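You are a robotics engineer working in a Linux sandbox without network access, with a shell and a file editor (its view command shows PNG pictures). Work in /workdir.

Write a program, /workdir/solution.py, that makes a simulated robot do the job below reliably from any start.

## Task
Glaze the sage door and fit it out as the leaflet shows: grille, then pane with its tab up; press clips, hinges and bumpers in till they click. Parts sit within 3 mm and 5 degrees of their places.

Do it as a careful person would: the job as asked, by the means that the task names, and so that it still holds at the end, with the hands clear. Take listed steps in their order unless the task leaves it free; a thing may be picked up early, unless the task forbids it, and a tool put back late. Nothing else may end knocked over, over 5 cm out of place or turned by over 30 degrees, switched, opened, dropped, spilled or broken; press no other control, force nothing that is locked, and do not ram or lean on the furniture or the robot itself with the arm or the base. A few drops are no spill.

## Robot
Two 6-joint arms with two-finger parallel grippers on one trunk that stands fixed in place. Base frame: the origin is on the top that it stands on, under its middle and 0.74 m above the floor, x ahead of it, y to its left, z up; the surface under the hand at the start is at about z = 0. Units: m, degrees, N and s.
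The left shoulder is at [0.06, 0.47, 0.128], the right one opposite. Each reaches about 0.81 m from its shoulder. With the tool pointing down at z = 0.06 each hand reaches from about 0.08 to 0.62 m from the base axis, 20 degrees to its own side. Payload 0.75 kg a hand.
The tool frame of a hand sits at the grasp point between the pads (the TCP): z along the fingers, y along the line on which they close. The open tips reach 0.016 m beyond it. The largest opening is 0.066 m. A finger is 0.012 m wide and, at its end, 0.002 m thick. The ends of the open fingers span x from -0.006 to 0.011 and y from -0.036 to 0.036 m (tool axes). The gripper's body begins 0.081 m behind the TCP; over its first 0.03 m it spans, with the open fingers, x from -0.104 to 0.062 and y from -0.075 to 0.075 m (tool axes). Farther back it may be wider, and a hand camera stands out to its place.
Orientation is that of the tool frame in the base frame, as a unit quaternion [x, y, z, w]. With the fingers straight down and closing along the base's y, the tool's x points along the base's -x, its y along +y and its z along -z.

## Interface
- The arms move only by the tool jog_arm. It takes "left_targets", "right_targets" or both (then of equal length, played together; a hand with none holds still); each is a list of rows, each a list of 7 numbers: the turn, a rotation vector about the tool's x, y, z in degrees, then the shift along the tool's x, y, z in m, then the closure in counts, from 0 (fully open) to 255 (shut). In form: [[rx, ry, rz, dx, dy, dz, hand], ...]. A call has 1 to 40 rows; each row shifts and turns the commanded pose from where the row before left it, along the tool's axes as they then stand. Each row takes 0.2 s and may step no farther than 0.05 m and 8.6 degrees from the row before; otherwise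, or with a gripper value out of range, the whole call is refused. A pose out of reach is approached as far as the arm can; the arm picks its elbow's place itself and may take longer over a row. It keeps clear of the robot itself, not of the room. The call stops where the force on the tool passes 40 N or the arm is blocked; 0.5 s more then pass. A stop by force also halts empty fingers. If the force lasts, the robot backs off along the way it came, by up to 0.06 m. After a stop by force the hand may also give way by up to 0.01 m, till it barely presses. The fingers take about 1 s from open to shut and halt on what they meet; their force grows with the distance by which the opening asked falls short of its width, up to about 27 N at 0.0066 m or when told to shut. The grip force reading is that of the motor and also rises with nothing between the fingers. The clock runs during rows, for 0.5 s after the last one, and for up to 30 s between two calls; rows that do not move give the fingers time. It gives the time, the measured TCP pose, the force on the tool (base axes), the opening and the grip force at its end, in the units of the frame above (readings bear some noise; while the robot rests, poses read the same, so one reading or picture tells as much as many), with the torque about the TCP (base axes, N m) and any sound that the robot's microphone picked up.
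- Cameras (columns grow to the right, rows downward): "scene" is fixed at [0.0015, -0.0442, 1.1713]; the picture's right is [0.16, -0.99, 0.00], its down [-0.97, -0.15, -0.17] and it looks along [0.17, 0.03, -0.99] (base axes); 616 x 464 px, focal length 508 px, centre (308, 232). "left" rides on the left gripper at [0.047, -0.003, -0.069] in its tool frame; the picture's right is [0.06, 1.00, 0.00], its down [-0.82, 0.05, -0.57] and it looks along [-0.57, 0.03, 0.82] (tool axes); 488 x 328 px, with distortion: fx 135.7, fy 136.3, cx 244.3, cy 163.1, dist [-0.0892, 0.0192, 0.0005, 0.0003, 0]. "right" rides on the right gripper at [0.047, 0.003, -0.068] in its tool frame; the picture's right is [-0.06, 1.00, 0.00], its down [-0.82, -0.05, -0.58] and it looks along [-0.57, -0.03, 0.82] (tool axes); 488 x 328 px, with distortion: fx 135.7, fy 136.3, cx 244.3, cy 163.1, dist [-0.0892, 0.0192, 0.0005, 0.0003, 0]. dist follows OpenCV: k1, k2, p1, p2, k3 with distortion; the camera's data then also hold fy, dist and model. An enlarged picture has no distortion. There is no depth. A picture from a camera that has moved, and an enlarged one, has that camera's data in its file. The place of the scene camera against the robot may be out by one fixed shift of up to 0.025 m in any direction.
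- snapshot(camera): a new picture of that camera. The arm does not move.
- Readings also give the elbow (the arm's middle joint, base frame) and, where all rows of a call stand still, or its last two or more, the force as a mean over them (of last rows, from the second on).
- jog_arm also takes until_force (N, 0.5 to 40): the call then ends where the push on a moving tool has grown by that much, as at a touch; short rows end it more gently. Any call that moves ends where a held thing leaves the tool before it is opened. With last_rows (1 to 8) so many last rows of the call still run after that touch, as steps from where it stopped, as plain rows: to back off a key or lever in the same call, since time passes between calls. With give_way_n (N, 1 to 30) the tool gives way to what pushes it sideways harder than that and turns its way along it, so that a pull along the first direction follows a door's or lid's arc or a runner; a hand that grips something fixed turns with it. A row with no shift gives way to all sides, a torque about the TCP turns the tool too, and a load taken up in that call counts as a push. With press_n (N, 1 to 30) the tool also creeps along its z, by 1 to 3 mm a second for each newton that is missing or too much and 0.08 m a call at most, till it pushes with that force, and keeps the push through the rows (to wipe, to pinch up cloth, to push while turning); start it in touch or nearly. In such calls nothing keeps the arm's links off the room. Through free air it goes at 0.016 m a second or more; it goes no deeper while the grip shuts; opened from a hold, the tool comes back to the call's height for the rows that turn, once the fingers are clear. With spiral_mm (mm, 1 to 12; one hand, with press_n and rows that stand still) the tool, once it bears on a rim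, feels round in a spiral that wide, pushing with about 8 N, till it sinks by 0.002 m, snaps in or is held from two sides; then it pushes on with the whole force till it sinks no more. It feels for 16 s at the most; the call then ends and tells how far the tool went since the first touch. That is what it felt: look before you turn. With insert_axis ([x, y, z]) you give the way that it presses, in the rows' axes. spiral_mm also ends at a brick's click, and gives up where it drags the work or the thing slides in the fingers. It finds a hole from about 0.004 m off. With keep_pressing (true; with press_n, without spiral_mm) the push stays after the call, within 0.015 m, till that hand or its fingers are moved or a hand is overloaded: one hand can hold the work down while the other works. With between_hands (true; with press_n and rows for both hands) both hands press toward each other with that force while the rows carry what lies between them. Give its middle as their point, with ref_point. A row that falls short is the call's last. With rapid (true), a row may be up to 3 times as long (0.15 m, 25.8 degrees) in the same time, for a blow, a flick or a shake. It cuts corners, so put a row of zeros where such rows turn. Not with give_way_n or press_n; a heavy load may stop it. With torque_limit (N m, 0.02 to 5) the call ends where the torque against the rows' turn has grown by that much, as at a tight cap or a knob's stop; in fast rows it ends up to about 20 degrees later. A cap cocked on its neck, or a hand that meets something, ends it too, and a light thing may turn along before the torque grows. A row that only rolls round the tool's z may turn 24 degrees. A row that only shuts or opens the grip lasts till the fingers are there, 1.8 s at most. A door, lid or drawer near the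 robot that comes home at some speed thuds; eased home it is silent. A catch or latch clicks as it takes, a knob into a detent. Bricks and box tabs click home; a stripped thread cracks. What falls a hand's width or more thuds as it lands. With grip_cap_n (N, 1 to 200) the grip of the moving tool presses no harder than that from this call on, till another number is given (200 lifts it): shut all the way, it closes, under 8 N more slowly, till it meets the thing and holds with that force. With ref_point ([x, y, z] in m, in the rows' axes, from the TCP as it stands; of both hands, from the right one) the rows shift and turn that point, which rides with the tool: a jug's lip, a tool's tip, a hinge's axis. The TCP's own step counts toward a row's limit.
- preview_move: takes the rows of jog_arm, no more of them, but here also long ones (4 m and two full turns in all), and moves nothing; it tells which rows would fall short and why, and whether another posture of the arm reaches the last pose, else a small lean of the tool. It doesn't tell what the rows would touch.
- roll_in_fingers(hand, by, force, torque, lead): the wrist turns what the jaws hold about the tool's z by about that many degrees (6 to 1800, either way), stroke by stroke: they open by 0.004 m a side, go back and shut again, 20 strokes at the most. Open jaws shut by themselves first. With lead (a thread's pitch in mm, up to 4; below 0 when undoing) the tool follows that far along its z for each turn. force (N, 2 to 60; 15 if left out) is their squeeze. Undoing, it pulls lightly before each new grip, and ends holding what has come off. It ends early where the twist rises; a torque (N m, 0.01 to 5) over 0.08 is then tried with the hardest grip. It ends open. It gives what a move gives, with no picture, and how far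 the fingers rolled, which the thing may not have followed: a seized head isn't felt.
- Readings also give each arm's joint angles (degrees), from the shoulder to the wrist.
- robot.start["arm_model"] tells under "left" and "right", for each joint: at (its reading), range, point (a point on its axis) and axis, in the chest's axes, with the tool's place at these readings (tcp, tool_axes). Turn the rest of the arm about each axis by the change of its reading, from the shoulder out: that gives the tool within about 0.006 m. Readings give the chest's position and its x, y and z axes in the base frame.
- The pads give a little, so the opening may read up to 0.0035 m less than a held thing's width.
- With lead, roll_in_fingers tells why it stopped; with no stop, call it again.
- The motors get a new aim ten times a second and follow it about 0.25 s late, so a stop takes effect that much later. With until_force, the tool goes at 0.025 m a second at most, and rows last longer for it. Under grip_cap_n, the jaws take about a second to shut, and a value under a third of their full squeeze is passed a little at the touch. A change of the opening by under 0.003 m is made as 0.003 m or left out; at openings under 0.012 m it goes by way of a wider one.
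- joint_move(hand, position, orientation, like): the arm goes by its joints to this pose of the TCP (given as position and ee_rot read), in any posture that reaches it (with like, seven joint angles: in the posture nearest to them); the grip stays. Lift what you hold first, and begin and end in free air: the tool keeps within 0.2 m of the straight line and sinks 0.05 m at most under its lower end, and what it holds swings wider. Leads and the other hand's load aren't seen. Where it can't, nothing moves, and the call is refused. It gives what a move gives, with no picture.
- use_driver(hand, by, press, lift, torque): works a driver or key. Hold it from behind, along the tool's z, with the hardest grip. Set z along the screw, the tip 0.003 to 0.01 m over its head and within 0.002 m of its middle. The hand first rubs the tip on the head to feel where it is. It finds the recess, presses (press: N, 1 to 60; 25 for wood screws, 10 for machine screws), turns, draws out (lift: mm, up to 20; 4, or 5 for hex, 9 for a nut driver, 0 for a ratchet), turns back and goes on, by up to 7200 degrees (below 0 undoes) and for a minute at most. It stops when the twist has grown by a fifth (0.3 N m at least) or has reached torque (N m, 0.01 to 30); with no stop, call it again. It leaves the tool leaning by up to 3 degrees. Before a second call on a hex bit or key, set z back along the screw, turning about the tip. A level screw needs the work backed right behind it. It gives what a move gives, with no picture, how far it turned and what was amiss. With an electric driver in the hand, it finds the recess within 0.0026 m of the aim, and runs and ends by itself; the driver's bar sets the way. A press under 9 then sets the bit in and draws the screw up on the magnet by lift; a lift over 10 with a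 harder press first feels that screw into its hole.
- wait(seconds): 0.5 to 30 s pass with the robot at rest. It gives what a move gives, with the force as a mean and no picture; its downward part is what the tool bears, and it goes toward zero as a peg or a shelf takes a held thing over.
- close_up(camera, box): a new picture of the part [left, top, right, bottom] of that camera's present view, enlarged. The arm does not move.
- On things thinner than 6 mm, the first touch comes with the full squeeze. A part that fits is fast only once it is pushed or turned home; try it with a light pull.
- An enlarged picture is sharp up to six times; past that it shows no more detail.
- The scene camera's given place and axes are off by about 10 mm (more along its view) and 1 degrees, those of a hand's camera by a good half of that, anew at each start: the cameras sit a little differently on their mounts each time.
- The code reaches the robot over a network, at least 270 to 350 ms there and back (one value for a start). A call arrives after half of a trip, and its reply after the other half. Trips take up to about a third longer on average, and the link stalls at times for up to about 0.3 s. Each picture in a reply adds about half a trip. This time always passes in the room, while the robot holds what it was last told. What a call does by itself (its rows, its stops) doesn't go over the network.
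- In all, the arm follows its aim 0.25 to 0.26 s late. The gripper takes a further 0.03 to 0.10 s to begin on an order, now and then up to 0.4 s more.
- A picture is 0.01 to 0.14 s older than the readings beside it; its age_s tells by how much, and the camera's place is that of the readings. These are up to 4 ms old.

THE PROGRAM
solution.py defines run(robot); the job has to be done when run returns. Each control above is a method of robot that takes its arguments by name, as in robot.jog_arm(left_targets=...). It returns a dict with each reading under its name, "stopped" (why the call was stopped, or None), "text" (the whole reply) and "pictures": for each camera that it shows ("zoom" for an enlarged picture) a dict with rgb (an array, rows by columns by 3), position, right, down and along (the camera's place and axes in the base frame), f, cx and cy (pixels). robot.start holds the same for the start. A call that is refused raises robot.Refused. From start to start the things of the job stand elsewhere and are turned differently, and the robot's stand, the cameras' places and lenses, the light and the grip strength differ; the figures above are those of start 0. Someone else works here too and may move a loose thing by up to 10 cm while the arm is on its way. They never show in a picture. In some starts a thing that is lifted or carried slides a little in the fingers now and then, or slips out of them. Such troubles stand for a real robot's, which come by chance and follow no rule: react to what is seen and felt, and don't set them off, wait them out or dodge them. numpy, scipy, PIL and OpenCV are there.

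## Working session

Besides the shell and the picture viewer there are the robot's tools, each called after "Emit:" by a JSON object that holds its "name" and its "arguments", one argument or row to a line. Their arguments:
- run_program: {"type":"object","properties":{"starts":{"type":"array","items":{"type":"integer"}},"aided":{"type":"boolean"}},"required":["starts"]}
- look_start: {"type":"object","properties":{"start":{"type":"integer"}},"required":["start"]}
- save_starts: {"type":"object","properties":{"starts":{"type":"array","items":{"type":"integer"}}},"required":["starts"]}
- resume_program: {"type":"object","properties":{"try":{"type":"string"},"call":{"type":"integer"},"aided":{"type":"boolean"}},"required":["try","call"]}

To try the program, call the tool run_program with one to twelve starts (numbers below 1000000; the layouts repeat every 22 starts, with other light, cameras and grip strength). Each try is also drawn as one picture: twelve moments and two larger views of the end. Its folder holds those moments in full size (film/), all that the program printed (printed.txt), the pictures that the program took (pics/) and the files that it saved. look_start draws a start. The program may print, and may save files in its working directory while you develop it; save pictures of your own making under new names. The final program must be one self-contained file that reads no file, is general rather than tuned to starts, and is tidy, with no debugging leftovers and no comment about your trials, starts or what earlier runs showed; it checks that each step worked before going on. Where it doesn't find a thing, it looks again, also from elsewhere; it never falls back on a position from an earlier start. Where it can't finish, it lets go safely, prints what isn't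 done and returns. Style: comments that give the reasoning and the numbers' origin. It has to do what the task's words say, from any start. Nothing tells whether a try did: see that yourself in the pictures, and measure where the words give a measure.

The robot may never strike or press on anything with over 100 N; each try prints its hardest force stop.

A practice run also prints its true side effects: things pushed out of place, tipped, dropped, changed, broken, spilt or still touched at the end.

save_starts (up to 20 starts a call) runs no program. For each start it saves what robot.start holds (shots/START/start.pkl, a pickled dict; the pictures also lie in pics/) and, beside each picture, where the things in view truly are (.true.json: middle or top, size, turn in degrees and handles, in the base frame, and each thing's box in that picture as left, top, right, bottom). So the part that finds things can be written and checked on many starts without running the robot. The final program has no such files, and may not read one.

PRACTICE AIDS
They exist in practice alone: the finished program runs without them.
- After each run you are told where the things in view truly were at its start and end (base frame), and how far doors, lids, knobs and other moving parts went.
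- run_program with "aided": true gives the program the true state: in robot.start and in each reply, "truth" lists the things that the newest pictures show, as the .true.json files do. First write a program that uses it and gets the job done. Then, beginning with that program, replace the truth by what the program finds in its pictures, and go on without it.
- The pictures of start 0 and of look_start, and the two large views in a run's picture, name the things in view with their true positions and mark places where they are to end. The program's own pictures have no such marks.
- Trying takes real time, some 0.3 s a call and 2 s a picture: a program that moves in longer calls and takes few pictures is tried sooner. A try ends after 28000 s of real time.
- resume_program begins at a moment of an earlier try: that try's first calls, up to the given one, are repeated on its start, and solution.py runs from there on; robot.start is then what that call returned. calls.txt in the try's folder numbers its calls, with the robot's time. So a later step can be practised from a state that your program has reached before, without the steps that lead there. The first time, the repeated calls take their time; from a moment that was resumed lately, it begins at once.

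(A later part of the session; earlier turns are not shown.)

```bash
cd /workdir && cat src/k_hands.py src/l_job.py
```

```text
# ---------------------------------------------------------------- handling a part

def likeliest(misses):
    """Where to try next for a hole that is expected at the origin, give or take 0.9 mm, and
    takes a stem from about 0.7 mm off, after these misses. Moves scatter by 0.5 mm."""
    grid = np.mgrid[-20:21, -20:21].transpose(1, 2, 0) * 0.0002
    chance = np.exp(-0.5 * (grid ** 2).sum(2) / 0.0009 ** 2)
    for miss in misses:
        chance *= 1 - 0.95 * np.exp(-(np.linalg.norm(grid - miss, axis=2) / 0.0007) ** 4)
    chance = cv2.GaussianBlur(chance, (0, 0), 3)
    return np.r_[grid[np.unravel_index(chance.argmax(), chance.shape)], 0]


class Carry:
    """One leg of a part's way: an arm picks it up, and puts it down or into its seat."""

    def __init__(self, cell, part, hold):
        self.cell, self.part, self.kind = cell, part, part.kind
        self.arm, self.grip, self.T = hold.arm, hold.grip, hold.T
        self.held = None                # the part's pose in the tool frame
        self.missed = False             # whether a try at the seat has failed
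        self.over = False

    def approach(self):
        """Brings the open fingers round the part, looking at it on the way."""
        arm, kind, grip = self.cell.use(self.arm), self.kind, self.grip
        arm.grip(grip.opening, now=False)
        arm.travel(arm.backed(self.T @ grip.pose, 0.07))
        for mm, degrees, back in ((4, 4, 0.03), (1.5, 2, 0.012)):
            view = self.cell.view_of(arm, kind, self.T)
            # One view shows a hinge's pitch worse than the two views in which it was found.
            fit = improve([view], kind, self.T, mm, 0.1 if kind is hinge else degrees)
            say('  approach', arm.robot.n, fit.merit, fit.share, D6(self.T, fit.T)); keep(view, kind.name + '_ap', T=fit.T)   #dev
            # Shade can spoil the colour test. Bare table or wood fits about a fifth of a part's edges.
            if fit.share < (0.35 if fit.merit > 0.55 * kind.good else 0.45):
                self.cell.failures.append(self.T @ grip.pose)
                raise Trouble(f"the {kind.name} isn't where it was")
            # Nor does it show a small part's distance as well, which is rarely 1.5 mm out.
            sight = unit(view.camera[:3, 3] - fit.T[:3, 3])
            nearer = (fit.T[:3, 3] - self.T[:3, 3]) @ sight * kind.round
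            self.T = kind.at_rest(shift(sight * (np.clip(nearer, -0.0008, 0.0008) - nearer)) @ fit.T, like=self.T)
            arm.move(arm.backed(self.T @ grip.pose, back), 0.012)
        if not self.close_in(self.T @ grip.pose):
            self.cell.failures.append(self.T @ grip.pose)
            raise Trouble(f"something keeps the fingers from the {kind.name}")

    def close_in(self, hand):
        """Goes the last centimetre in short steps, so that an unseen thing is met gently."""
        arm = self.arm
        for way in (arm.backed(hand, 0.005), hand, hand, hand):
            arm.move(up(0.003) @ way, 0.003, touching=True)
            high = apply(arm.pose, TIP)[2] - apply(way, TIP)[2] - 0.003
            if high > 0.002 and arm.force[2] > 6:
                say('  blocked', arm.robot.n, D6(hand, arm.pose), arm.force)   #dev
                return False
            if way is hand:
                high, miss = arm.lower(hand), norm(apply(hand, TIP) - apply(arm.pose, TIP))
                say('  round it', arm.robot.n, D6(hand, arm.pose), arm.force)   #dev
                if miss < 0.002 or high > 0.005:
                    break
        return miss < 0.003

    def gripping(self):
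        """Whether the opening suits the grip. The pads give, so it reads up to 3.5 mm short."""
        return self.arm.width > 0.002 if self.grip.makeshift else -0.004 < self.arm.width - self.grip.width < 0.002

    def pick(self):
        arm, kind, grip = self.arm, self.kind, self.grip
        self.approach()
        arm.grip(0)
        say('  gripped', arm.robot.n, arm.width * 1e3, D6(self.T @ grip.pose, arm.pose))   #dev
        if not self.gripping():
            self.cell.failures.append(self.T @ grip.pose)
            raise Trouble(f"the fingers closed to {1000 * arm.width:.0f} mm on the {kind.name}")
        # The fingers centre the part and square it to themselves.
        x = step_between(self.T, arm.pose @ inv(grip.pose))
        self.held = inv(stepped(np.eye(4), x * [1, 0, 1, 0, 1, 0] * (not grip.makeshift)) @ grip.pose)
        arm.load = apply(self.held, kind.body.points[::5])
        self.cell.room.boxes[self.part] = []
        start = arm.pose
        if kind in FITTINGS and self.cell.room.gap(apply(up(0.012) @ start, arm.load), only=["door"]) < 0:
            start = shift(unit(start[:3, 2] * [-1, -1, 0]) * 0.02 + 0.002 * Z) @ start      # out from under the door
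            arm.move(start, 0.005, touching=True)
        if arm.move(up(0.03) @ start, 0.008, touching=True):
            raise Trouble(f"the {kind.name} didn't come up with the hand")
        arm.doubt += 3 * (kind in GLAZING)              # their weight takes the arm down by some 5 mm
        self.look_at_hold()

    def look_at_hold(self, doubtful=True):
        """Finds how the part sits in the fingers. It can slide and turn between their faces, and
        a round one can be caught some degrees askew.

        A round part counts as unturned unless that fits clearly worse. Seen end on, its turn
        hardly shows, so that takes more proof. A poor fit may come from a background of the
        part's own colour; it is passed over unless the hold is in doubt."""
        arm, kind = self.arm, self.kind
        if not self.gripping() or not len(arm.load):
            raise Trouble(f"the {kind.name} has slipped")
        if self.grip.makeshift:
            return
        T = arm.pose @ self.held
        view = arm.look(apply(T, kind.middle), max(0.02, 0.9 * kind.radius))
        sight, pivot = unit(view.camera[:3, 3] - T[:3, 3]), shift(apply(inv(self.held), TIP - 0.003 * Z))

        def best(pitches, degrees):
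            fits = []
            for pitch, slide in itertools.product(pitches, (0, -0.003, 0.003, -0.006, 0.006)):
                start = shift(slide * unit(cross(T[:3, 1], sight))) @ T @ pivot @ turn(Y, pitch) @ inv(pivot)
                fit = refine([view], kind, start, (3, 0.5, 3), degrees)
                fits.append((fit.share - 0.003 * abs(pitch) - 8 * abs(slide), fit))
            return max(fits, key=lambda item: item[0])[1]
        fit = best(range(-18, 19, 6), (4, 4, 0.5)) if kind.round else best(range(-18, 19, 3), (0.5, 4, 0.5))
        say('  in hand', arm.robot.n, fit.merit, fit.share, D6(T, fit.T), 'w', arm.width * 1e3); keep(view, kind.name + '_ih', T=fit.T, prior=T)   #dev
        if max(fit.share, fit.merit) < (0.55 if kind.round else 0.45):
            if doubtful:
                raise Trouble(f"the {kind.name} isn't in the fingers as it was")
            return
        if kind.round:
            end_on = abs(sight @ T[:3, 2]) > 0.7 and not self.missed
            for degrees, proof in (((4, 0.01, 0.01), 0.3 if end_on else 0.15), (0.01, 0.15)):
                plainer = best([0], degrees)
                say('    unturned', plainer.merit, plainer.share, D6(T, plainer.T))   #dev
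                fit = plainer if plainer.share > fit.share - proof else fit
        self.held = inv(arm.pose) @ fit.T
        arm.load = apply(self.held, kind.body.points[::5])

    def release(self):
        """Opens the fingers and draws them back."""
        arm = self.arm
        if self.held is not None:
            self.cell.record(self.part, arm.pose @ self.held)
        arm.grip(self.grip.opening)
        self.held, self.over, arm.load = None, True, arm.load[:0]
        arm.move(arm.backed(arm.pose, 0.04), 0.008, touching=True)
        arm.doubt += 3 * (self.kind in GLAZING)

    def put_down(self, T):
        arm = self.arm
        arm.travel(up(0.02) @ T @ inv(self.held))
        self.look_at_hold(doubtful=False)
        arm.move(up(0.006) @ T @ inv(self.held), 0.008)
        arm.lower(up(-0.001) @ T @ inv(self.held))
        say('  put', arm.robot.n, D6(T, arm.pose @ self.held))   #dev
        self.release()

    def locate(self, T):
        """The seat at T as this arm sees it from here. The door has some play in its jig, and
        with the arm stretched out the calibration can be 3 mm off."""
        arm, cell, kind = self.arm, self.cell, self.kind
        views = [arm.look(box=(64, 0, 424, 242))]
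        if kind in FITTINGS:
            views.append(arm.look(T[:3, 3], 0.8 * kind.radius))
        for view in views:
            cell.hide_parts(view, self.part)
            view.hidden |= kind.shape.mask(view, arm.pose @ self.held, 3)
        seat, prior = inv(cell.door) @ T, spread((2, 2, 0.7), (0.2, 0.2, 0.4))

        def whole(start):
            rough = fit_edges(views[:1], door_face, start, prior, (4, 3, 2), expected=cell.door)
            return fit_edges(views, door_face, rough.T, prior, (4, 3, 2, 1.5, 1), expected=cell.door)
        fit = best_near(whole, cell.door)
        door = fit.T if fit.share > 0.5 else cell.door
        say('  door', arm.robot.n, fit.share, fit.count, ((fit.T @ seat)[:3, 3] - T[:3, 3]) * 1e3)   #dev
        if kind in FITTINGS:            # the seat's own holes, enlarged, count for more than the rest
            rims = DOOR_FACE[np.linalg.norm(DOOR_FACE[:, :3] - seat[:3, 3], axis=1) < (0.004 if kind.round else 0.032)]
            flat = spread((1, 1, 0.01), 0.001)
            holes = best_near(lambda T0: fit_edges(views[1:], lambda eye: rims, T0, flat, (8, 5, 3, 2, 1.5)), door)
            if holes.share > 0.6 and holes.count > 7:
                door = holes.T
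            say('  hole', holes.share, holes.count, ((door @ seat)[:3, 3] - T[:3, 3]) * 1e3); keep(views[1], 'door', T=holes.T, prior=cell.door, seat=seat, wide=(views[0].raw, views[0].f, views[0].centre, views[0].hidden))   #dev
        return door @ seat

    def height(self, T):
        return float((self.arm.pose @ self.held)[2, 3] - T[2, 3])

    def aside(self, hand, hole):
        """The hand drawn aside till its camera sees the hole over the top of the load."""
        def elevation(points):
            return np.arctan2(*(apply(inv(self.arm.mount()), points) * [1, -1, 1]).T[1:])
        best = hand
        for distance in np.arange(0.02, 0.041, 0.005):
            moved = shift(unit(hand[:3, 0] * [-1, -1, 0]) * distance) @ hand
            if self.arm.margin(self.arm.aim(moved)) < 0:
                break
            best = moved
            if elevation(apply(inv(moved), hole)) > elevation(self.arm.load).max() + 0.07:
                break
        return best

    def line_up(self, T):
        """Brings the part over the mouth of its seat. Returns the seat as seen from near there."""
        arm, kind = self.arm, self.kind
        hand = up(kind.entry + 0.02) @ T @ inv(self.held)
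        arm.travel(self.aside(hand, T[:3, 3]) if kind in FITTINGS else hand)
        self.look_at_hold(doubtful=self.missed or kind in GLAZING)
        T = self.locate(T)
        arm.move(up(kind.entry + 0.008) @ T @ inv(self.held), 0.008)
        arm.move(up(kind.entry + 0.004) @ T @ inv(self.held), 0.004)
        say('  lined up', arm.robot.n, D6(T, arm.pose @ self.held))   #dev
        return T

    def peck(self, T):
        """Lowers a fitting lightly into its hole. If it lands on the rim, it is lifted and tried a
        little aside: dragging it would turn it in the fingers."""
        arm, entry, misses = self.arm, self.kind.entry, []
        for attempt in range(7):
            aim = likeliest(misses)
            hand = shift(aim) @ T @ inv(self.held)
            if attempt:
                lift, over = arm.line_to(up(0.005) @ arm.pose, 0.003), arm.aim(up(entry + 0.004) @ hand)
                arm.follow(lift + [over] * 2, touching=True)
            arm.lower(up(entry - 0.0035) @ hand)
            end = apply(arm.pose @ self.held, -entry * Z) - T[:3, 3]
            say('  peck', arm.robot.n, end * 1e3, D6(T, arm.pose @ self.held)[3:], arm.force, arm.heard)   #dev
            if end[2] < -0.0015 and arm.force[2] < 4.5:
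                # The catch stops it about 2 mm short of home.
                arm.lower(up(-self.height(T)) @ arm.pose)
                say('  down', arm.robot.n, D6(T, arm.pose @ self.held), arm.force)   #dev
                return self.height(T) < 0.0045 and norm(step_between(T, arm.pose @ self.held)[:2]) < 0.002
            if end[2] < 0.0015:         # a leaning hand gives way, and slides the stem from where it was aimed
                misses += list(np.linspace(end, aim, 1 + int(norm((end - aim)[:2]) / 0.0009))[:, :2])
        return False

    def lay_in(self, T):
        """Lowers the grille or the pane into the rebate, and feels round if an edge lands on the rim."""
        self.arm.lower(up(-0.002) @ T @ inv(self.held), 0.003)
        say('  laid', self.arm.robot.n, D6(T, self.arm.pose @ self.held))   #dev
        if self.height(T) > 0.0015:
            self.arm.feel_round()
            say('  felt', self.arm.robot.n, D6(T, self.arm.pose @ self.held))   #dev
        return self.height(T) < 0.0015

    def insert(self, T):
        arm = self.arm
        for _ in range(2):
            seen, arm.heard = self.line_up(T), ""
            if self.peck(seen) if self.kind in FITTINGS else self.lay_in(seen):
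                say('  in', arm.robot.n, D6(seen, arm.pose @ self.held))   #dev
                self.part.clicked = "snap" in arm.heard
                return self.release()
            if not self.missed and len(arm.load) and self.kind in FITTINGS:
                self.cell.failures.append(T @ self.grip.pose)
            self.missed = True
            arm.move(up(0.015) @ arm.pose, 0.005, touching=True)
        raise Trouble(f"the {self.kind.name} doesn't go into its place")

    def break_off(self):
        """Takes a part that is still held back to where it came from, and gets the hand clear."""
        arm, hand = self.arm, self.T @ self.grip.pose
        if self.held is not None and (not len(arm.load) or (arm.width < 0.002 and self.kind is not pane)):
            self.cell.record(self.part, arm.pose @ self.held)
            self.cell.forget(self.part)
            self.held = None
        if self.held is not None:
            arm.travel(up(0.02) @ hand)
            arm.move(up(0.008) @ hand, 0.004, touching=True)
            arm.lower(hand, 0.003)
        self.release()


# ---------------------------------------------------------------- the job

class Job(Stock):

    def carry(self, part, start, end, into_seat):
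        """Takes a part along one leg. Returns whether that went as planned."""
        carry = Carry(self, part, start)
        say('LEG', part.kind.name, start.arm.side, start.arm.robot.n, 'costs', start.cost, end.cost, P6(start.T), 'tilts', [round(degrees_between((h.T @ h.grip.pose)[:3, 2], -Z)) for h in (start, end)], 'w', start.grip.width, 'to', P6(end.T), into_seat)   #dev
        try:
            carry.pick()
            (carry.insert if into_seat else carry.put_down)(end.T)
            return True
        except Trouble as trouble:
            print(f"Trying again, as {trouble}.")
            say('TROUBLE', start.arm.robot.n, trouble)   #dev
            self.persist(f"putting the {part.kind.name} back", carry.break_off, until=lambda: carry.over)
            return False

    def shut_in(self):
        """The fittings that lie inside the frame, where the grille would shut them in."""
        return [part for part in self.parts
                if part.kind in FITTINGS and self.over_door(part.middle) and part.middle[2] < DOOR_TOP]

    def clear_opening(self):
        """Finds the fittings, and moves one that is inside the frame onto it."""
        self.find(FITTINGS, self.lost)
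        for part in self.shut_in()[:1]:
            cost, start, end = Planner(self, part).aside(STILE_SPOTS)
            if cost < np.inf:
                self.carry(part, start, end, False)
            if part in self.parts:
                self.examine(part)

    def sits(self, part, T):
        """Whether a part, as last seen, lies in the seat at T, or stands in it ready to be pressed.

        Its height tells that, as only the seat lets it down so far. Sideways, the door's play
        in its jig (1.5 mm) adds to the part's own and to the calibration's error."""
        x, kind = step_between(T, part.T), part.kind
        facing = abs(wrapped(np.radians(heading((inv(T) @ part.T)[:3, 0])) * 360 / kind.symmetry)) * kind.symmetry / 360
        say('  sits?', kind.name, D6(T, part.T), np.degrees(facing))   #dev
        return (norm(x[:2]) < 0.0042 and part.T[2, 3] - T[2, 3] < (0.0018 if kind in GLAZING else kind.entry - 0.001)
                and degrees_between(part.T[:3, 2], Z) < 10 and (kind.round or facing < np.radians(3)))

    def pressing_pose(self, top, part):
        """An arm and its pose with the shut fingertips on this spot, as upright as they can be there."""
        fingers, options = finger_shape(0)[60:], []
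        for arm in self.arms:
            for yaw in range(0, 360, 15):
                for tilt in range(-30, 31, 5):
                    # Leaning fingertips bear with their lower edge, so that goes over the stem.
                    hand = hand_pose(top, yaw, tilt) @ shift(-0.0045 * np.sign(tilt), 0, 0)
                    q = arm.joints_for(up(0.03) @ hand)
                    if arm.margin(q) > 5 and self.room.gap(apply(hand, np.vstack([fingers, BODY])), [part]) > 0.008:
                        slant = tilt * (1.3 - 0.3 * abs(np.cos(np.radians(yaw - heading(top - arm.shoulder)))))
                        strain = max(0, 20 - arm.margin(q)) + 4 * stretch_cost(q, 0)
                        detour = 6 * self.parked(arm) + np.degrees(norm(step_between(arm.pose, hand)[3:])) / 60
                        options.append((abs(slant) + strain + detour + self.failure_cost(hand), arm, hand))
        if not options:
            raise OutOfReach(f"no arm can press on the {part.kind.name}")
        return min(options, key=lambda option: option[0])[1:]

    def press_home(self, part, T):
        """Presses a fitting that stands in the seat at T till it clicks."""
        kind = part.kind
        top = (0.001, 0, kind.body.points[:, 2].max())
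        arm, hand = self.pressing_pose(apply(T, top), part)
        self.use(arm).grip(0, now=False)
        arm.travel(up(0.035) @ hand)
        view = self.view_of(arm, kind, part.T)
        fit = improve([view], kind, part.T, 2, 2)
        say('  before press', arm.side, arm.robot.n, degrees_between(hand[:3, 2], -Z), fit.merit, D6(part.T, fit.T)); keep(view, kind.name + '_bp', T=fit.T)   #dev
        if fit.merit < 0.6 * kind.good:
            self.failures.append(hand)
            return False
        hand = shift(apply(part.T, top) - apply(T, top)) @ hand
        arm.move(up(0.006) @ hand, 0.008)
        arm.heard = ""
        arm.lower(up(-0.002) @ hand)
        clicked = arm.push((24, 30, 35), "snap")
        if not clicked:
            self.failures.append(hand)
        arm.move(up(0.03) @ hand, 0.008, touching=True)
        return clicked

    def advance(self, seat):
        """Takes the next step toward having a part fast in this seat."""
        kind, T = seat.kind, self.door @ seat.T
        self.find([kind], self.lost)
        free = [part for part in self.parts if part.kind is kind and not part.seat]
        part = next((part for part in free if self.sits(part, T)), None)
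        if part is None:
            plans = [(*Planner(self, part).toward(T), part) for part in free]
            cost, start, end, last, part = min(plans, key=lambda plan: plan[0])
            if cost == np.inf:
                for other in [other for other in self.parts if not other.seat]:  # itself, or what seems to hem it in
                    if any(norm(other.middle - part.middle) < 0.06 for part in free):
                        self.examine(other)
                raise Trouble(f"no hand can take a {kind.name} as it lies")
            if self.carry(part, start, end, last) and last and kind in FITTINGS:
                return                  # it is looked at before it is pressed
        elif kind in GLAZING or part.clicked or self.press_home(part, T):
            seat.part, part.seat = part, seat
            return self.record(part, T)
        if part in self.parts:
            self.examine(part)

    def work(self):
        if not self.calibration.sightings:   #dev
            self.set_up(); save_state(self)   #dev
        # The glazing lies on the left and the fittings on the right.
        self.persist("looking for the glazing", self.find, GLAZING, np.array([0.35, 0.42, 0.01]))
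        self.lost = np.array([0.3, -0.25, 0.01])
        self.persist("clearing the opening", self.clear_opening,
                     until=lambda: not any(map(self.missing, FITTINGS)) and not self.shut_in())
        for seat in self.seats:
            say('SEAT', seat.kind.name, seat.T[:2, 3] * 1e3); save_state(self)   #dev
            self.persist(f"fitting a {seat.kind.name}", self.advance, seat, until=lambda: seat.part)

    def stand_clear(self, arm):
        """Sets down whatever the arm still holds right where it is, and parks the arm."""
        if len(arm.load):
            T = arm.pose
            while self.room.gap(apply(T, arm.shape())) > 0.001:
                T = up(-0.001) @ T
            arm.move(T, 0.004, touching=True, until_force=10)
            arm.grip(arm.width + 0.012)
            arm.load = arm.load[:0]
        self.park(arm)


def run(robot):
    job = Job(robot)
    try:
        job.set_up()
        job.work()
    except (DeadEnd, robot.Refused) as reason:
        print(f"Stopped, as {reason}.")
    finally:
        for arm in job.arms:
            with contextlib.suppress(DeadEnd, robot.Refused):
                job.persist("standing clear", job.stand_clear, arm)
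        left = [seat.kind.name for seat in job.seats if not seat.part]
        print("Not in place: " + ", ".join(left) + "." if left else "All parts are in place.")
```

```bash
cd /workdir && W=200 ./lg.sh 049_start217 | tail -60; cat src/i_stock.py
```

```text
scan 901 [ 0.1 -0.24 0.01] []
scan 904 [0.28 0.66 0.01] []
scan 907 [ 0.28 -0.42 0.01] []
scan 909 [0.46 0.66 0.01] []
scan 912 [ 0.46 -0.42 0.01] []
scan 914 [0.1 0.66 0.01] []
scan 917 [ 0.1 -0.42 0.01] []
scan 919 [ 0.28 -0.6 0.01] []
scan 921 [ 0.46 -0.6 0.01] []
scan 923 [ 0.1 -0.6 0.01] []
scan 925 [ 0.64 -0.48 0.01] []
scan 927 [ 0.64 -0.28 0.01] []
scan 930 [0.64 0.32 0.01] []
scan 932 [0.64 0.5 0.01] []
scan 934 [0.32 0.12 0.02] []
scan 936 [0.28 0.12 0.01] []
scan 938 [0.46 0.12 0.01] []
scan 940 [0.28 0.3 0.01] []
scan 943 [ 0.28 -0.06 0.01] []
scan 946 [0.1 0.12 0.01] []
scan 948 [0.46 0.3 0.01] []
scan 951 [ 0.46 -0.06 0.01] []
scan 954 [0.1 0.3 0.01] []
scan 957 [ 0.1 -0.06 0.01] []
scan 960 [0.28 0.48 0.01] []
scan 962 [ 0.28 -0.24 0.01] []
scan 965 [0.46 0.48 0.01] []
scan 967 [ 0.46 -0.24 0.01] []
scan 970 [0.1 0.48 0.01] []
scan 972 [ 0.1 -0.24 0.01] []
scan 976 [0.28 0.66 0.01] []
scan 979 [ 0.28 -0.42 0.01] []
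scan 982 [0.46 0.66 0.01] []
scan 985 [ 0.46 -0.42 0.01] []
scan 988 [0.1 0.66 0.01] []
scan 991 [ 0.1 -0.42 0.01] []
scan 993 [ 0.28 -0.6 0.01] []
scan 995 [ 0.46 -0.6 0.01] []
scan 997 [ 0.1 -0.6 0.01] []
scan 999 [ 0.64 -0.48 0.01] []
scan 1001 [ 0.64 -0.28 0.01] []
scan 1004 [0.64 0.32 0.01] []
scan 1006 [0.64 0.5 0.01] []
Traceback (most recent call last):
 File "solution.py", line 2317, in run
 job.work()
 ~~~~~~~~^^
 File "solution.py", line 2226, in work
 self.persist(f"fitting a {seat.kind.name}", self.advance, seat, until=lambda: seat.part)
 ~~~~~~~~~~~~^^^^^^^^^^^^^^^^^^^^^^^^^^^^^^^^^^^^^^^^^^^^^^^^^^^^^^^^^^^^^^^^^^^^^^^^^^^^
 File "solution.py", line 1228, in persist
 step(*arguments)
 ~~~~^^^^^^^^^^^^
 File "solution.py", line 2197, in advance
 self.find([kind], self.lost)
 ~~~~~~~~~^^^^^^^^^^^^^^^^^^^
 File "solution.py", line 1676, in find
 raise DeadEnd(f"a {kind.name} is nowhere to be seen")
<run_path>.DeadEnd: a bumper is nowhere to be seen



# ---------------------------------------------------------------- taking stock

# Spots to look at from high up. Each look takes in a square of 0.25 m; together, all the arms reach.
# The far ones, on either side of the leaflet, are for what has rolled away.
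STATIONS = [np.array([x, y, 0.01]) for x in (0.10, 0.28, 0.46) for y in np.arange(-0.6, 0.7, 0.18)]
FAR_STATIONS = [np.array([0.64, y, 0.01]) for y in (-0.48, -0.28, 0.32, 0.5)]


def fused(a, b):
    """The pose that best suits two fits from different postures, which agree to about 1 mm."""
    weights = [np.linalg.inv(4 * np.linalg.inv(fit.information + np.diag(1 / spread(20, 30) ** 2))
                             + np.diag(spread(0.7, 1) ** 2)) for fit in (a, b)]
    return stepped(a.T, np.linalg.solve(sum(weights), weights[1] @ step_between(a.T, b.T)))


class Stock(Cell):
    """The cell with what is known of the parts in it."""

    def __init__(self, robot):
        super().__init__(robot)
        self.seats, self.parts = seats(), []
        self.lost = np.zeros(3)         # where a search is to begin: mostly where a part last went missing
        self.strayed = set()            # the kinds of which a part has gone missing, so that it may have fallen
        self.failures = []              # tool poses in which the fingers did not get a part, or not get it home

    def record(self, part, T):
        part.T = T
        if part not in self.parts:
            self.parts.append(part)
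        self.room.put(part, T, part.kind.boxes)

    def forget(self, part):
        if part in self.parts:
            self.lost = np.r_[part.middle[:2], 0.02]
            self.strayed.add(part.kind)
            self.parts.remove(part)
            del self.room.boxes[part]

    def missing(self, kind):
        return sum(seat.kind is kind for seat in self.seats) - sum(part.kind is kind for part in self.parts)

    def failure_cost(self, hand):
        """High for a tool pose whose fingers come down as they did in a failure."""
        return sum(12 * np.exp(-(degrees_between(hand[:3, 1] * np.sign(hand[:3, 1] @ T[:3, 1]), T[:3, 1]) / 35) ** 2
                               - (degrees_between(hand[:3, 2], T[:3, 2]) / 50) ** 2
                               - (norm(apply(hand, TIP) - apply(T, TIP)) / 0.015) ** 2)
                   for T in self.failures if norm(T[:3, 3] - hand[:3, 3]) < 0.05)

    def over_door(self, spot, half=DOOR_HALF):
        return bool((abs(apply(inv(self.door), spot)[:2]) < half).all())

    def arm_for(self, spot):
        """The nearer arm, with some preference for one that is out already."""
        return min(self.arms, key=lambda arm: norm(spot - arm.shoulder) - 0.06 * (not self.parked(arm)))

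    def view_of(self, arm, kind, T, half=None):
        """A close picture of a part at about pose T."""
        middle = apply(T, kind.middle)
        view = arm.look(middle, half or max(0.025, 1.1 * kind.radius))
        if kind in FITTINGS:
            self.mask_door(view, middle[2] > DOOR_TOP - DOOR_THICK)
        return view

    def mask_door(self, view, raised):
        """For what lies on the door, marks the grille behind it. For what lies lower, masks the door
        and the jig's blocks, which may cover it, and the leaflet, which is as white as a clip."""
        glazed = self.seats[0].part
        if not raised:
            hide(view, self.door, STOPS + ([SLAB] if glazed else FRAME))
            if self.leaflet is not None:
                hide(view, self.leaflet, [((0, 0.32), (-0.21, 0.21), (0, 0))])
            view.glass = view.glass & False
        elif glazed:
            view.bars = GRILLE.mask(view, glazed.T, 2) > 0
            view.glass = (view.outline(GRILLE.points, glazed.T) > view.hidden) & ~view.bars

    def hide_parts(self, view, but=None):
        for part in self.parts:
            if part is not but and part.kind is not grille:
                view.hidden |= part.kind.shape.mask(view, part.T, 2)

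    def look_closely(self, kind, T, distance, swing, tilt):
        """A close picture of a part at about pose T by the nearer arm, or else by the other."""
        at = apply(T, kind.middle)
        for arm in sorted(self.arms, key=lambda arm: arm is not self.arm_for(at)):
            if self.look_from(arm, at, distance + 0.4 * kind.radius, heading(at - arm.shoulder) + swing, tilt):
                return self.view_of(arm, kind, T, max(0.035, 1.2 * kind.radius))
        return None

    def examine(self, part):
        """Looks closely from two sides, and records the part if it is there, or else forgets it.
        One that is expected at the spot needs less proof than a new one."""
        kind, T = part.kind, part.T
        good = kind.good * (0.7 if part in self.parts else 1)
        if kind in GLAZING:             # the table reaches 0.2 m beyond the glazing, and the wall is beyond that
            self.room.fence_walls(T[1, 3] + 0.17)
        views, fits = [], []
        for how, reach in (((0.09, 0, 0), 0.015), ((0.06, 80, 15), 0.008)):
            view = self.look_closely(kind, T, *how)
            if view is None:
                return self.forget(part)
            fit = identify(view, kind, kind in self.strayed, apply(T, kind.middle), reach)
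            if kind in self.strayed:    # one that has fallen may lie in none of the listed ways
                fit = max(fit, improve([view], kind, T, 4, 6), key=lambda fit: fit.merit)
            say('  examine', kind.name, view.arm.robot.n, fit.merit, fit.share, P6(fit.T)); keep(view, kind.name + '_ex', T=fit.T)   #dev
            if not views and fit.merit < 0.55 * kind.good:
                return self.forget(part)
            views, fits, T = views + [view], fits + [fit], fit.T
        # Each look's answer is put to the other look.
        pairs = [(fit, improve([view], kind, fit.T, 3, 5, 2)) for fit, view in zip(fits, views[::-1])]
        a, b = max(pairs, key=lambda pair: pair[0].merit + pair[1].merit)
        T = fused(a, b)
        say('  examined', kind.name, [(round(p.merit, 2), round(q.merit, 2)) for p, q in pairs], P6(T))   #dev
        if (a.merit + b.merit) / 2 < good or not self.plausible(kind, apply(T, kind.middle), part):
            return self.forget(part)
        self.record(part, T)
        return True

    def plausible(self, kind, spot, but=None):
        """Whether a part that isn't yet known could be at this spot. Larger parts have bits and
        shadows that look like smaller ones."""
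        rivals = [part for part in self.parts if part is not but and part.kind.radius >= kind.radius
                  and (part.kind in FITTINGS) == (kind in FITTINGS)]
        return (self.room.gap(spot, only=["pole", "arms' feet", "leaflet"]) > 0.002
                and self.room.gap(spot, only=rivals) > 0.003)

    def scan(self, at, kinds, swing=0, tilt=-5, distance=0.27):
        """Fits to all that looks like these kinds round a spot, on the table or on the door."""
        arm = self.arm_for(at)
        if not self.look_from(arm, at, distance, heading(at - arm.shoulder) + swing, tilt):
            return []
        view, found = arm.look(at, 0.125 + 0.03 * (kinds[0] in GLAZING)), []
        self.hide_parts(view)
        for raised in (True, False) if self.over_door(at, np.add(DOOR_HALF, 0.12)) else (False,):
            self.mask_door(view, raised)
            keep(view, 'scan', at=at) if raised or not self.over_door(at, np.add(DOOR_HALF, 0.12)) else 0   #dev
            for kind in kinds:
                def wanted(spot):
                    on_this_level = self.over_door(spot) if raised else self.room.gap(spot, only=["door"]) > 0.002
                    return on_this_level and self.plausible(kind, spot)
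                centre = np.r_[at[:2], kind.level + raised * (0.03 if kind in GLAZING else 0.044)]
                fallen = kind in self.strayed and norm(at - self.lost) < 0.2
                found += [(kind, fit) for fit in sightings(view, kind, fallen, centre, 0.14, wanted)]
        say('scan', arm.robot.n, at, [(k.name, round(f.merit, 2), *(f.T[:3, 3] * 1e3).round().astype(int).tolist()) for k, f in found if f.merit > .3])   #dev
        return found

    def follow_up(self, leads, least):
        """Examines the leads that have this share of a good merit, hinges first as they have
        bits that look like the smaller parts. Returns the others."""
        for kind, fit in sorted(leads, key=lambda lead: -lead[1].merit - 0.2 * (lead[0] is hinge)):
            spot = apply(fit.T, kind.middle)
            if fit.merit >= least * kind.good and self.missing(kind) and self.plausible(kind, spot):
                self.examine(Part(kind, fit.T))
        return [(kind, fit) for kind, fit in leads if fit.merit < least * kind.good]

    def find(self, kinds, near):
        """Searches outward from a spot till all parts of these kinds are known."""
        if not any(map(self.missing, kinds)):
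            return
        stations = sorted([near] + [at for at in STATIONS if self.room.gap(at, only=["arms' feet"]) > -0.03],
                          key=lambda at: norm(at - near))
        walls = [(apply(self.door, (x, y, -0.03)), heading((x, y, 0))) for x in (-0.05, 0.05) for y in (-0.08, 0.08)]
        for reach, swing in ((0.48, 0), (0.48, 110), (2, -70), (2, 180)):
            leads = []
            looks = [(at, swing) for at in stations if norm(at - near) < reach]
            looks += [(at, 0, 20) for at in FAR_STATIONS if swing and self.strayed]
            if not self.seats[0].part:  # the open frame hides what lies along its inner walls
                looks += [(at, yaw - heading(at - self.arm_for(at).shoulder), 15, 0.12) for at, yaw in walls]
            for at, *how in looks:
                wanted = [kind for kind in kinds if self.missing(kind)]
                if not wanted:
                    return
                leads += self.follow_up(self.scan(at, wanted, *how), 1.0)
            self.follow_up(leads, 0.65)
        for kind in kinds:
            if self.missing(kind):
                raise DeadEnd(f"a {kind.name} is nowhere to be seen")
```

```bash
cd /workdir && cat src/h_parts.py src/j_plan.py; ls runs/049_start217*/ | grep -v "^v[0-6]" | tr '\n' ' '
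```

```text
# ---------------------------------------------------------------- the parts and how to hold them

HEAD = np.array([0, 0, 0.0045])         # the middle of a clip's or a bumper's head


class Grip:
    """A way to hold a part: the tool's pose in the part's frame, the width that the fingers close
    on, and the play that they leave on either side when open. A makeshift grip has no set width."""

    def __init__(self, T, width, play, cost=0.0):
        self.pose, self.width, self.opening, self.cost = T, width, width + 2 * play, cost
        self.makeshift = width == 0


def reaching(point, lean, past, yaw=0):
    """Fingers that close along y and lean about it, with their tips this far past a point."""
    return hand_pose(point, yaw, lean) @ shift(0, 0, past)


def round_grips(head, stem, side=0.0, every=15):
    """Grips on a head 9 mm high, in every lean, with the fingertips (10 mm wide) kept off
    its far face; and, for a head that is hemmed in, on the stem at every so many degrees.
    side is how far off the fingers' middle they take it."""
    grips, off = [], shift(side, 0, 0)
    for lean in range(-175, 181, 5):
        along, across = np.cos(np.radians(lean)), abs(np.sin(np.radians(lean)))
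        back = max(0, 0.0025 * abs(along) + 0.005 * across - 0.0037)
        grips.append(Grip(reaching(HEAD + np.sign(along) * back * Z, lean, 0.0025) @ off, head, 0.006))
        if abs(lean) >= 90 and lean % every == 0:
            fingers = apply(reaching((0, 0, 0), lean, 0.002) @ off, finger_shape(0))
            back = fingers[abs(fingers[:, 0]) < head / 2 + 0.001, 2].max() + 0.001
            grips.append(Grip(reaching((0, 0, -back), lean, 0.002) @ off, stem, 0.005, cost=4))
    return grips


def tight_grips(head, stem):
    """Makeshift grips for a round part that has fallen into a corner: with only 2.5 mm of play
    and also near the fingers' edge, across it as usual or on the two faces of its head."""
    grips = []
    for side in (-0.003, 0, 0.003):
        cost = 3 + 500 * abs(side)
        grips += [Grip(grip.pose, 0, grip.width / 2 + 0.0025, cost) for grip in round_grips(head, stem, side, 5)]
        for lean, skew, spin in itertools.product((0, 5, 10), (-15, 0, 15), (0, 180)):
            hand = shift(HEAD) @ turn(X, 90) @ reaching((0, 0, 0), lean, -stem / 2 - 0.0015, spin + skew)
            grips.append(Grip(hand @ shift(side, 0, 0), 0, 0.007 + abs(skew) / 10000, cost + abs(skew) / 10))
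    return grips


class Kind:
    """A kind of part.

    shape: what is fitted in pictures; body: what takes up room. rests: the pitch and roll at
    which it is laid out; tumbles: those at which it may also lie after a fall. relays: the
    pitches at which it may be put down on its way. symmetry: the turn about z after which it
    looks the same. tint: its colour test, and core the radius of a disc that this fills however
    it lies. level: the usual height of its middle. entry: how far it goes into its seat. good:
    the merit of a fit that proves it is there. lean: the degrees by which a search may miss its
    attitude. handles: points for makeshift grips, each with the play round it. tight: more such grips."""

    def __init__(self, name, shape, grips, rests, relays, level, entry, good,
                 tumbles=(), symmetry=360, tint=None, core=0.0, lean=7, body=None, handles=(), tight=()):
        self.name, self.shape, self.body, self.grips = name, shape, body or shape, grips
        self.rests, self.tumbles, self.relays = rests, list(tumbles), relays
        self.level, self.entry, self.good, self.symmetry = level, entry, good, symmetry
        self.tint, self.core, self.lean, self.handles, self.tight = tint, core, lean, handles, tight
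        self.round = all(solid[2] for solid in shape.solids)
        self.middle = (shape.points.min(0) + shape.points.max(0)) / 2
        self.radius = float(np.linalg.norm(shape.points - self.middle, axis=1).max())
        self.boxes = [np.c_[centre - half, centre + half] for centre, half, *_ in self.body.solids]

    def attitudes(self, pitch, roll=0):
        yaws = range(0, self.symmetry, 10) if not self.round else range(0, 360, 20) if pitch % 180 else [0]
        return [turn(Z, yaw) @ turn(Y, pitch) @ turn(X, roll) for yaw in yaws]

    def at_rest(self, T, like=None):
        """A round part's pitch shows poorly in pictures, so one near a rest is taken to be in it.
        Its spin is free: its y is made level, or near that of another pose."""
        if not self.round:
            return T
        pitch = degrees_between(T[:3, 2], Z)
        rest = min((rest[0] for rest in self.rests), key=lambda rest: abs(rest - pitch))
        pitch = rest if abs(rest - pitch) < 5.5 else pitch
        R = turn(Z, heading(T[:3, 2]) if pitch % 180 else 0) @ turn(Y, pitch)
        if like is not None:
            R = R @ pose(rot(Z * angle_about(R[:3, 2], R[:3, 1], like[:3, 1])))
        return shift(apply(T, HEAD)) @ R @ shift(-HEAD)

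    def lowest(self, T):
        return float(apply(T, self.body.points)[:, 2].min())


# After a slip, grille and pane may lie with one edge propped on the door. A hinge may lean on
# something at any angle, or lie on one wing and its arm, or on its back.
TUMBLED = [(-20, 0), (-42, 0), (38, 0), (55, 0), (0, 180),
           *[(pitch, side * roll) for pitch, roll in ((20, 40), (15, 62), (20, 82), (22, 97), (0, 139))
             for side in (-1, 1)]]
PROPPED = [(10, 0), (-10, 0), (0, 12), (0, -12), (20, 0), (-20, 0), (0, 24), (0, -24)]
# The grille is held by its middle bar, the pane by its tab, a hinge by its arm right over the cup.
grille = Kind("grille", GRILLE,
              [Grip(reaching((0, 0, -0.004), lean, 0.004), 0.014, 0.010) for lean in range(-35, 36, 5)],
              rests=[(0, 0)], tumbles=PROPPED, relays=[],
              level=0.025, entry=0.013, good=0.6, symmetry=180, lean=(4, 4, 5))
pane = Kind("pane", TAB,
            [Grip(reaching((0, 0, 0.013), lean, 0.005), 0.0016, 0.010) for lean in range(-35, 36, 5)],
            rests=[(0, 0)], tumbles=PROPPED, relays=[],
            level=0.038, entry=0.005, good=0.6, symmetry=180, lean=(4, 4, 7), tint=blueness, core=0.017, body=PANE)
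clip = Kind("clip", CLIP, round_grips(0.024, 0.0052),
            rests=[(0, 0), (41, 0), (93, 0), (155, 0), (180, 0)], relays=[0, 90],
            level=0.013, entry=0.0085, good=0.55, symmetry=15, tint=whiteness, core=0.008,
            handles=[((0, 0, 0.003), 0.018)], tight=tight_grips(0.024, 0.0052))
bumper = Kind("bumper", BUMPER, round_grips(0.013, 0.0044),
              rests=[(92, 0), (57, 0), (180, 0), (0, 0)], relays=[90],
              level=0.013, entry=0.007, good=0.45, symmetry=15, tint=blackness, core=0.005,
              handles=[((0, 0, 0.002), 0.013)], tight=tight_grips(0.013, 0.0044))
hinge = Kind("hinge", HINGE,
             [Grip(reaching((0.003, 0, 0.014), lean, 0.004, yaw), 0.0162, 0.008, yaw / 180)
              for lean in range(-50, 51, 5) for yaw in (0, 180)],
             rests=[(18, 0), (4, 0), (18, 18), (18, -18)], tumbles=TUMBLED, relays=[21],
             level=0.018, entry=0.0107, good=0.5, tint=steeliness,
             handles=[((x, 0, 0.014), 0.017) for x in (0.015, 0.033, 0.05)])
# A hinge that has tumbled is taken by the edges of its upper wing, so that the hand can roll it back.
WING_GRIPS = [Grip(reaching((-0.0095, side * 0.027, 0.0006), -side * lean, 0.004, 90) @ turn(Z, spin), 0, 0.016)
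              for side in (-1, 1) for lean in range(30, 191, 10) for spin in (0, 180)]
GLAZING, FITTINGS = [grille, pane], [clip, hinge, bumper]


class Part:
    """A part, where it was last seen."""

    def __init__(self, kind, T):
        self.kind, self.T = kind, T
        self.seat, self.clicked = None, False

    @property
    def middle(self):
        return apply(self.T, self.kind.middle)


class Seat:
    """A part's place in the door's frame."""

    def __init__(self, kind, x=0.0, y=0.0, z=0.0, yaw=0):
        self.kind, self.T = kind, shift(x, y, z) @ turn(Z, yaw)
        self.part = None


def seats():
    """In the leaflet's order. The hinges' arms point away from the window."""
    holes = {clip: CLIP_HOLES, hinge: CUP_HOLES, bumper: BUMPER_HOLES}
    return ([Seat(grille, z=-0.005, yaw=90), Seat(pane, z=-0.001, yaw=90)]
            + [Seat(kind, *hole) for kind in FITTINGS for hole in holes[kind]])


# ---------------------------------------------------------------- planning
# A part that lies the wrong way up, or out of reach of the arm that serves its seat, is put down
# on the door on its way and taken afresh. Costs rise by about 1 for each thing that makes a hold
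# somewhat less sure.

RELAY_COST = 4.0
OVER_CLUTTER = 0.036                    # the pegs and blocks of the fittings' board are 28 mm high
STILE_SPOTS = [(-0.097, y, 0.0) for y in (-0.095, 0.075)]
PANE_SPOTS = [(x, y, -0.001) for x in (-0.035, 0.035) for y in (-0.076, 0.076)]


class Hold:
    """An arm with a grip on a part at pose T."""

    def __init__(self, cost, arm, grip, T):
        self.cost, self.arm, self.grip, self.T = cost, arm, grip, T


def stretch_cost(q, tilt):
    """As the elbow straightens, friction leaves the tool's place ever less sure, the more so if it leans."""
    elbow = np.degrees(q[2])
    return (max(0, 50 - elbow) / 10) ** 2 + ramp(elbow, 65, 45) * (tilt / 25) ** 2


def leg(here, there):
    """The cost of the best pair of holds with the same arm and grip, and that pair."""
    pairs = [(here[key].cost + there[key].cost, here[key], there[key]) for key in here if key in there]
    return min(pairs, key=lambda pair: pair[0], default=(np.inf, None, None))


class Planner:
    """Chooses how to take a part on its next leg."""

    def __init__(self, cell, part):
        self.cell, self.part, self.kind = cell, part, part.kind
        self.headroom = OVER_CLUTTER    # how high the hand's body stays over the table
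        self.slack = 2.0                # how many degrees the joints stay from their limits
        self.start = self.holds(part.T, self.kind.grips)
        if self.cheapest() > 2.5:
            self.start.update(self.makeshift_holds())
        if self.cheapest() > 9:
            self.start.update(self.best_few(self.holds(part.T, self.kind.tight)))
        if not self.start:              # as a last resort it comes lower, slowly enough to feel a peg
            self.headroom, self.slack = 0.012, 0.5
            self.start = self.makeshift_holds() or self.best_few(self.holds(part.T, self.kind.tight))

    def cheapest(self):
        return min((hold.cost for hold in self.start.values()), default=np.inf)

    def best_few(self, holds):
        """Each arm's three best holds, as trying them all at each relay would take minutes."""
        holds = sorted(holds.values(), key=lambda hold: hold.cost)
        return {(arm, hold.grip): hold for arm in self.cell.arms for hold in [h for h in holds if h.arm is arm][:3]}

    def room_cost(self, hand, grip, floor):
        """What the nearness of other things adds to a hold's cost."""
        body, fingers = apply(hand, BODY), apply(hand, finger_shape(grip.opening))
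        low = fingers[:, 2].min()
        if body[:, 2].min() < self.headroom or (self.kind in FITTINGS and low < floor + 0.0002):
            return np.inf
        fingers[:, 2] = np.maximum(fingers[:, 2], low + 0.003)      # what it lies on is not in the way
        body, fingers = (1000 * self.cell.room.gap(points, [self.part]) for points in (body, fingers))
        return np.inf if body < 5 or fingers < 0.5 else max(0, 14 - body) / 5 + max(0, 3 - fingers)

    def reach_cost(self, arm, hand):
        """What the nearness of a joint's limit adds, there, on the approach and overhead."""
        q = arm.joints_for(hand)
        if arm.margin(q) < 0:
            return np.inf
        to_read = inv(arm.deviation(q)[0])
        margin = min(arm.margin(arm.joints_for(to_read @ T))
                     for T in (hand, hand @ shift(0, 0, -0.04), shift(0, 0, 0.03) @ hand))
        if margin < self.slack:
            return np.inf
        return max(0, 12 - margin) / 5 + stretch_cost(arm.joints_for(to_read @ hand), degrees_between(hand[:3, 2], -Z))

    def holds(self, T, grips, spin=True):
        """The best hold on the part at pose T for each arm and each of these grips."""
        T = self.kind.at_rest(T)
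        floor, found = self.kind.lowest(T), {}
        spun = np.array([T @ turn(Z, degrees) for degrees in range(0, 360, self.kind.symmetry if spin else 360)])
        for grip in grips:
            hands = spun @ grip.pose
            tilts = np.degrees(np.arccos(np.clip(-hands[:, 2, 2], -1, 1)))
            rolls = np.degrees(np.arcsin(np.clip(abs(hands[:, 2, 1]), 0, 1)))
            for k in np.flatnonzero((tilts < 72) & (rolls < 32)):
                cost = grip.cost + (tilts[k] / 40) ** 2 + (rolls[k] / 12) ** 2
                cost += self.cell.failure_cost(hands[k])
                room = None
                for arm in self.cell.arms:
                    best = found[arm, grip].cost if (arm, grip) in found else np.inf
                    total = cost + self.reach_cost(arm, hands[k]) if cost < best else np.inf
                    if total < best:
                        room = self.room_cost(hands[k], grip, floor) if room is None else room
                        if total + room < best:
                            found[arm, grip] = Hold(total + room, arm, grip, spun[k])
        return found

    def makeshift_holds(self):
        """The best holds at any angle, for a part that is hemmed in or hardly in reach.
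        How it then sits in the fingers is unsure, so these only take it to a better place."""
        T, grips = self.kind.at_rest(self.part.T), []
        for (point, play), yaw, tilt, side in itertools.product(self.kind.handles, range(0, 360, 15),
                                                                range(-60, 61, 10), (-1, 0, 1)):
            over = inv(T) @ shift(apply(T, point)) @ turn(Z, yaw)
            if self.kind.round:         # by its sides or by its ends, in the fingers' middle or near their edge
                hand = over @ reaching((0, 0, 0), tilt, 0.0035) @ shift(0.003 * side, 0, 0)
                skew = 45 - abs(degrees_between(abs(hand[:3, 1]), Z) - 45)
            else:                       # a hinge's arm, only by its sides, level or askew
                hand = over @ turn(X, 20 * side) @ reaching((0, 0, 0), tilt, 0.0035)
                skew = degrees_between(abs(hand[:3, 1]), Y)
            if self.kind.round or skew < 32:
                grips.append(Grip(hand, 0, play, 1.5 + abs(side) / 2 + (skew / 20) ** 2))
        return self.best_few(self.holds(T, grips, spin=False))

    def relays(self, spots, roll=0, pitches=None):
        """Poses in which the part can be put down at these spots of the door. On the narrow stile
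        it lies crosswise, so that it can only roll along it."""
        poses = []
        for spot in spots:
            for pitch in pitches or self.kind.relays:
                for yaw in [0] if pitch == 0 else (0, 180) if spot in STILE_SPOTS else range(0, 360, 45):
                    T = turn(Z, yaw) @ turn(Y, pitch) @ turn(X, roll) @ shift(-self.kind.middle)
                    poses.append(self.cell.door @ shift(spot) @ shift(0, 0, -self.kind.lowest(T)) @ T)
        others = [part for part in self.cell.parts if part is not self.part and part.kind in FITTINGS]
        return [T for T in poses if self.cell.room.gap(apply(T, self.kind.body.points), only=others) > 0.012
                and (norm(apply(T, self.kind.middle) - self.part.middle) > 0.01
                     or degrees_between(T[:3, 2], self.part.T[:3, 2]) >= 20)]

    def aside(self, spots):
        """The holds that take the part to one of these spots, if need be tilted as it lies."""
        grips, best = {grip for _, grip in self.start}, leg({}, {})
        as_it_lies = degrees_between(self.kind.at_rest(self.part.T)[:3, 2], Z)
        for pitches, extra in ((None, 0), ([as_it_lies], RELAY_COST)):
            for T in self.relays(spots, pitches=pitches):
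                cost, *pair = leg(self.start, self.holds(T, grips))
                best = min(best, (cost + extra, *pair), key=lambda item: item[0])
        return best

    def righting(self):
        """The holds that roll a tumbled hinge back as far as the hand can. By its shape it has no
        rest between upright and lying on its side, so it may be let go short of upright. One that
        lies on its back with no room for that comes onto the pane as it is."""
        start, best = self.holds(self.part.T, WING_GRIPS), leg({}, {})
        tilt = degrees_between(self.part.T[:3, 2], Z)
        rolls = [roll for roll in range(-100, 101, 25) if abs(roll) < tilt - 25]
        for roll in rolls + [180] * (tilt > 125 and not self.cell.over_door(self.part.middle)):
            for T in self.relays(PANE_SPOTS, roll):
                cost, *pair = leg(start, self.holds(T, {grip for _, grip in start}))
                best = min(best, (cost + abs(roll) / 15, *pair), key=lambda item: item[0])
        return best

    def toward(self, T):
        """The first leg of the best way to the seat at T, and whether it ends there."""
        goal, makeshift = self.holds(T, self.kind.grips), [grip for _, grip in self.start if grip.makeshift]
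        best = (*leg(self.start, goal), True)
        if self.start and best[0] > RELAY_COST + 1:
            poses = self.relays(PANE_SPOTS + STILE_SPOTS * self.kind.round)
            relays = [self.holds(R, self.kind.grips) for R in poses]
            direct = [leg(relay, goal)[0] for relay in relays]
            for R, relay, rest in zip(poses, relays, direct):
                rest = min(rest, *[leg(relay, other)[0] + RELAY_COST + more for other, more in zip(relays, direct)])
                cost, *pair = leg(self.start, {**relay, **self.holds(R, makeshift)})
                best = min(best, (cost + RELAY_COST + rest, *pair, False), key=lambda item: item[0])
        if (best[0] > 3 * RELAY_COST and self.kind is hinge) or (best[0] == np.inf and self.kind.round):
            cost, *pair = self.righting() if self.kind is hinge else self.aside(PANE_SPOTS)
            best = min(best, (cost + 2.5 * RELAY_COST, *pair, False), key=lambda item: item[0])
        return best
calls.txt film film.png log.txt mycalls.txt pics printed.txt solution.py state185.pkl state214.pkl state239.pkl state280.pkl state313.pkl state346.pkl state55.pkl state656.pkl state715.pkl state748.pkl v708_hinge_bp.pkl v718_hinge_ap.pkl v720_hinge_ap.pkl v727_hinge_ih.pkl v729_hinge_ih.pkl v731_door.pkl v741_hinge_bp.pkl v751_bumper_ap.pkl v753_bumper_ap.pkl v760_bumper_ih.pkl v762_bumper_ih.pkl v768_bumper_ex.pkl v770_scan.pkl v772_scan.pkl v774_scan.pkl v776_scan.pkl v779_scan.pkl v782_scan.pkl v784_scan.pkl v787_scan.pkl v790_scan.pkl v793_scan.pkl v796_scan.pkl v798_scan.pkl v801_scan.pkl v803_scan.pkl v806_scan.pkl v808_scan.pkl v811_scan.pkl v813_scan.pkl v815_scan.pkl v817_scan.pkl v820_scan.pkl v823_scan.pkl v825_scan.pkl v828_scan.pkl v831_scan.pkl v834_scan.pkl v837_scan.pkl v840_scan.pkl v843_scan.pkl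 v846_scan.pkl v849_scan.pkl v852_scan.pkl v854_scan.pkl v856_scan.pkl v859_scan.pkl v861_scan.pkl v863_scan.pkl v865_scan.pkl v867_scan.pkl v869_scan.pkl v872_scan.pkl v875_scan.pkl v877_scan.pkl v880_scan.pkl v883_scan.pkl v886_scan.pkl v889_scan.pkl v891_scan.pkl v894_scan.pkl v896_scan.pkl v899_scan.pkl v901_scan.pkl v904_scan.pkl v907_scan.pkl v909_scan.pkl v912_scan.pkl v914_scan.pkl v917_scan.pkl v919_scan.pkl v921_scan.pkl v923_scan.pkl v925_scan.pkl v927_scan.pkl v930_scan.pkl v932_scan.pkl v934_scan.pkl v936_scan.pkl v938_scan.pkl v940_scan.pkl v943_scan.pkl v946_scan.pkl v948_scan.pkl v951_scan.pkl v954_scan.pkl v957_scan.pkl v960_scan.pkl v962_scan.pkl v965_scan.pkl v967_scan.pkl v970_scan.pkl v972_scan.pkl v976_scan.pkl v979_scan.pkl v982_scan.pkl v985_scan.pkl v988_scan.pkl v991_scan.pkl v993_scan.pkl v995_scan.pkl v997_scan.pkl v999_scan.pkl 
```

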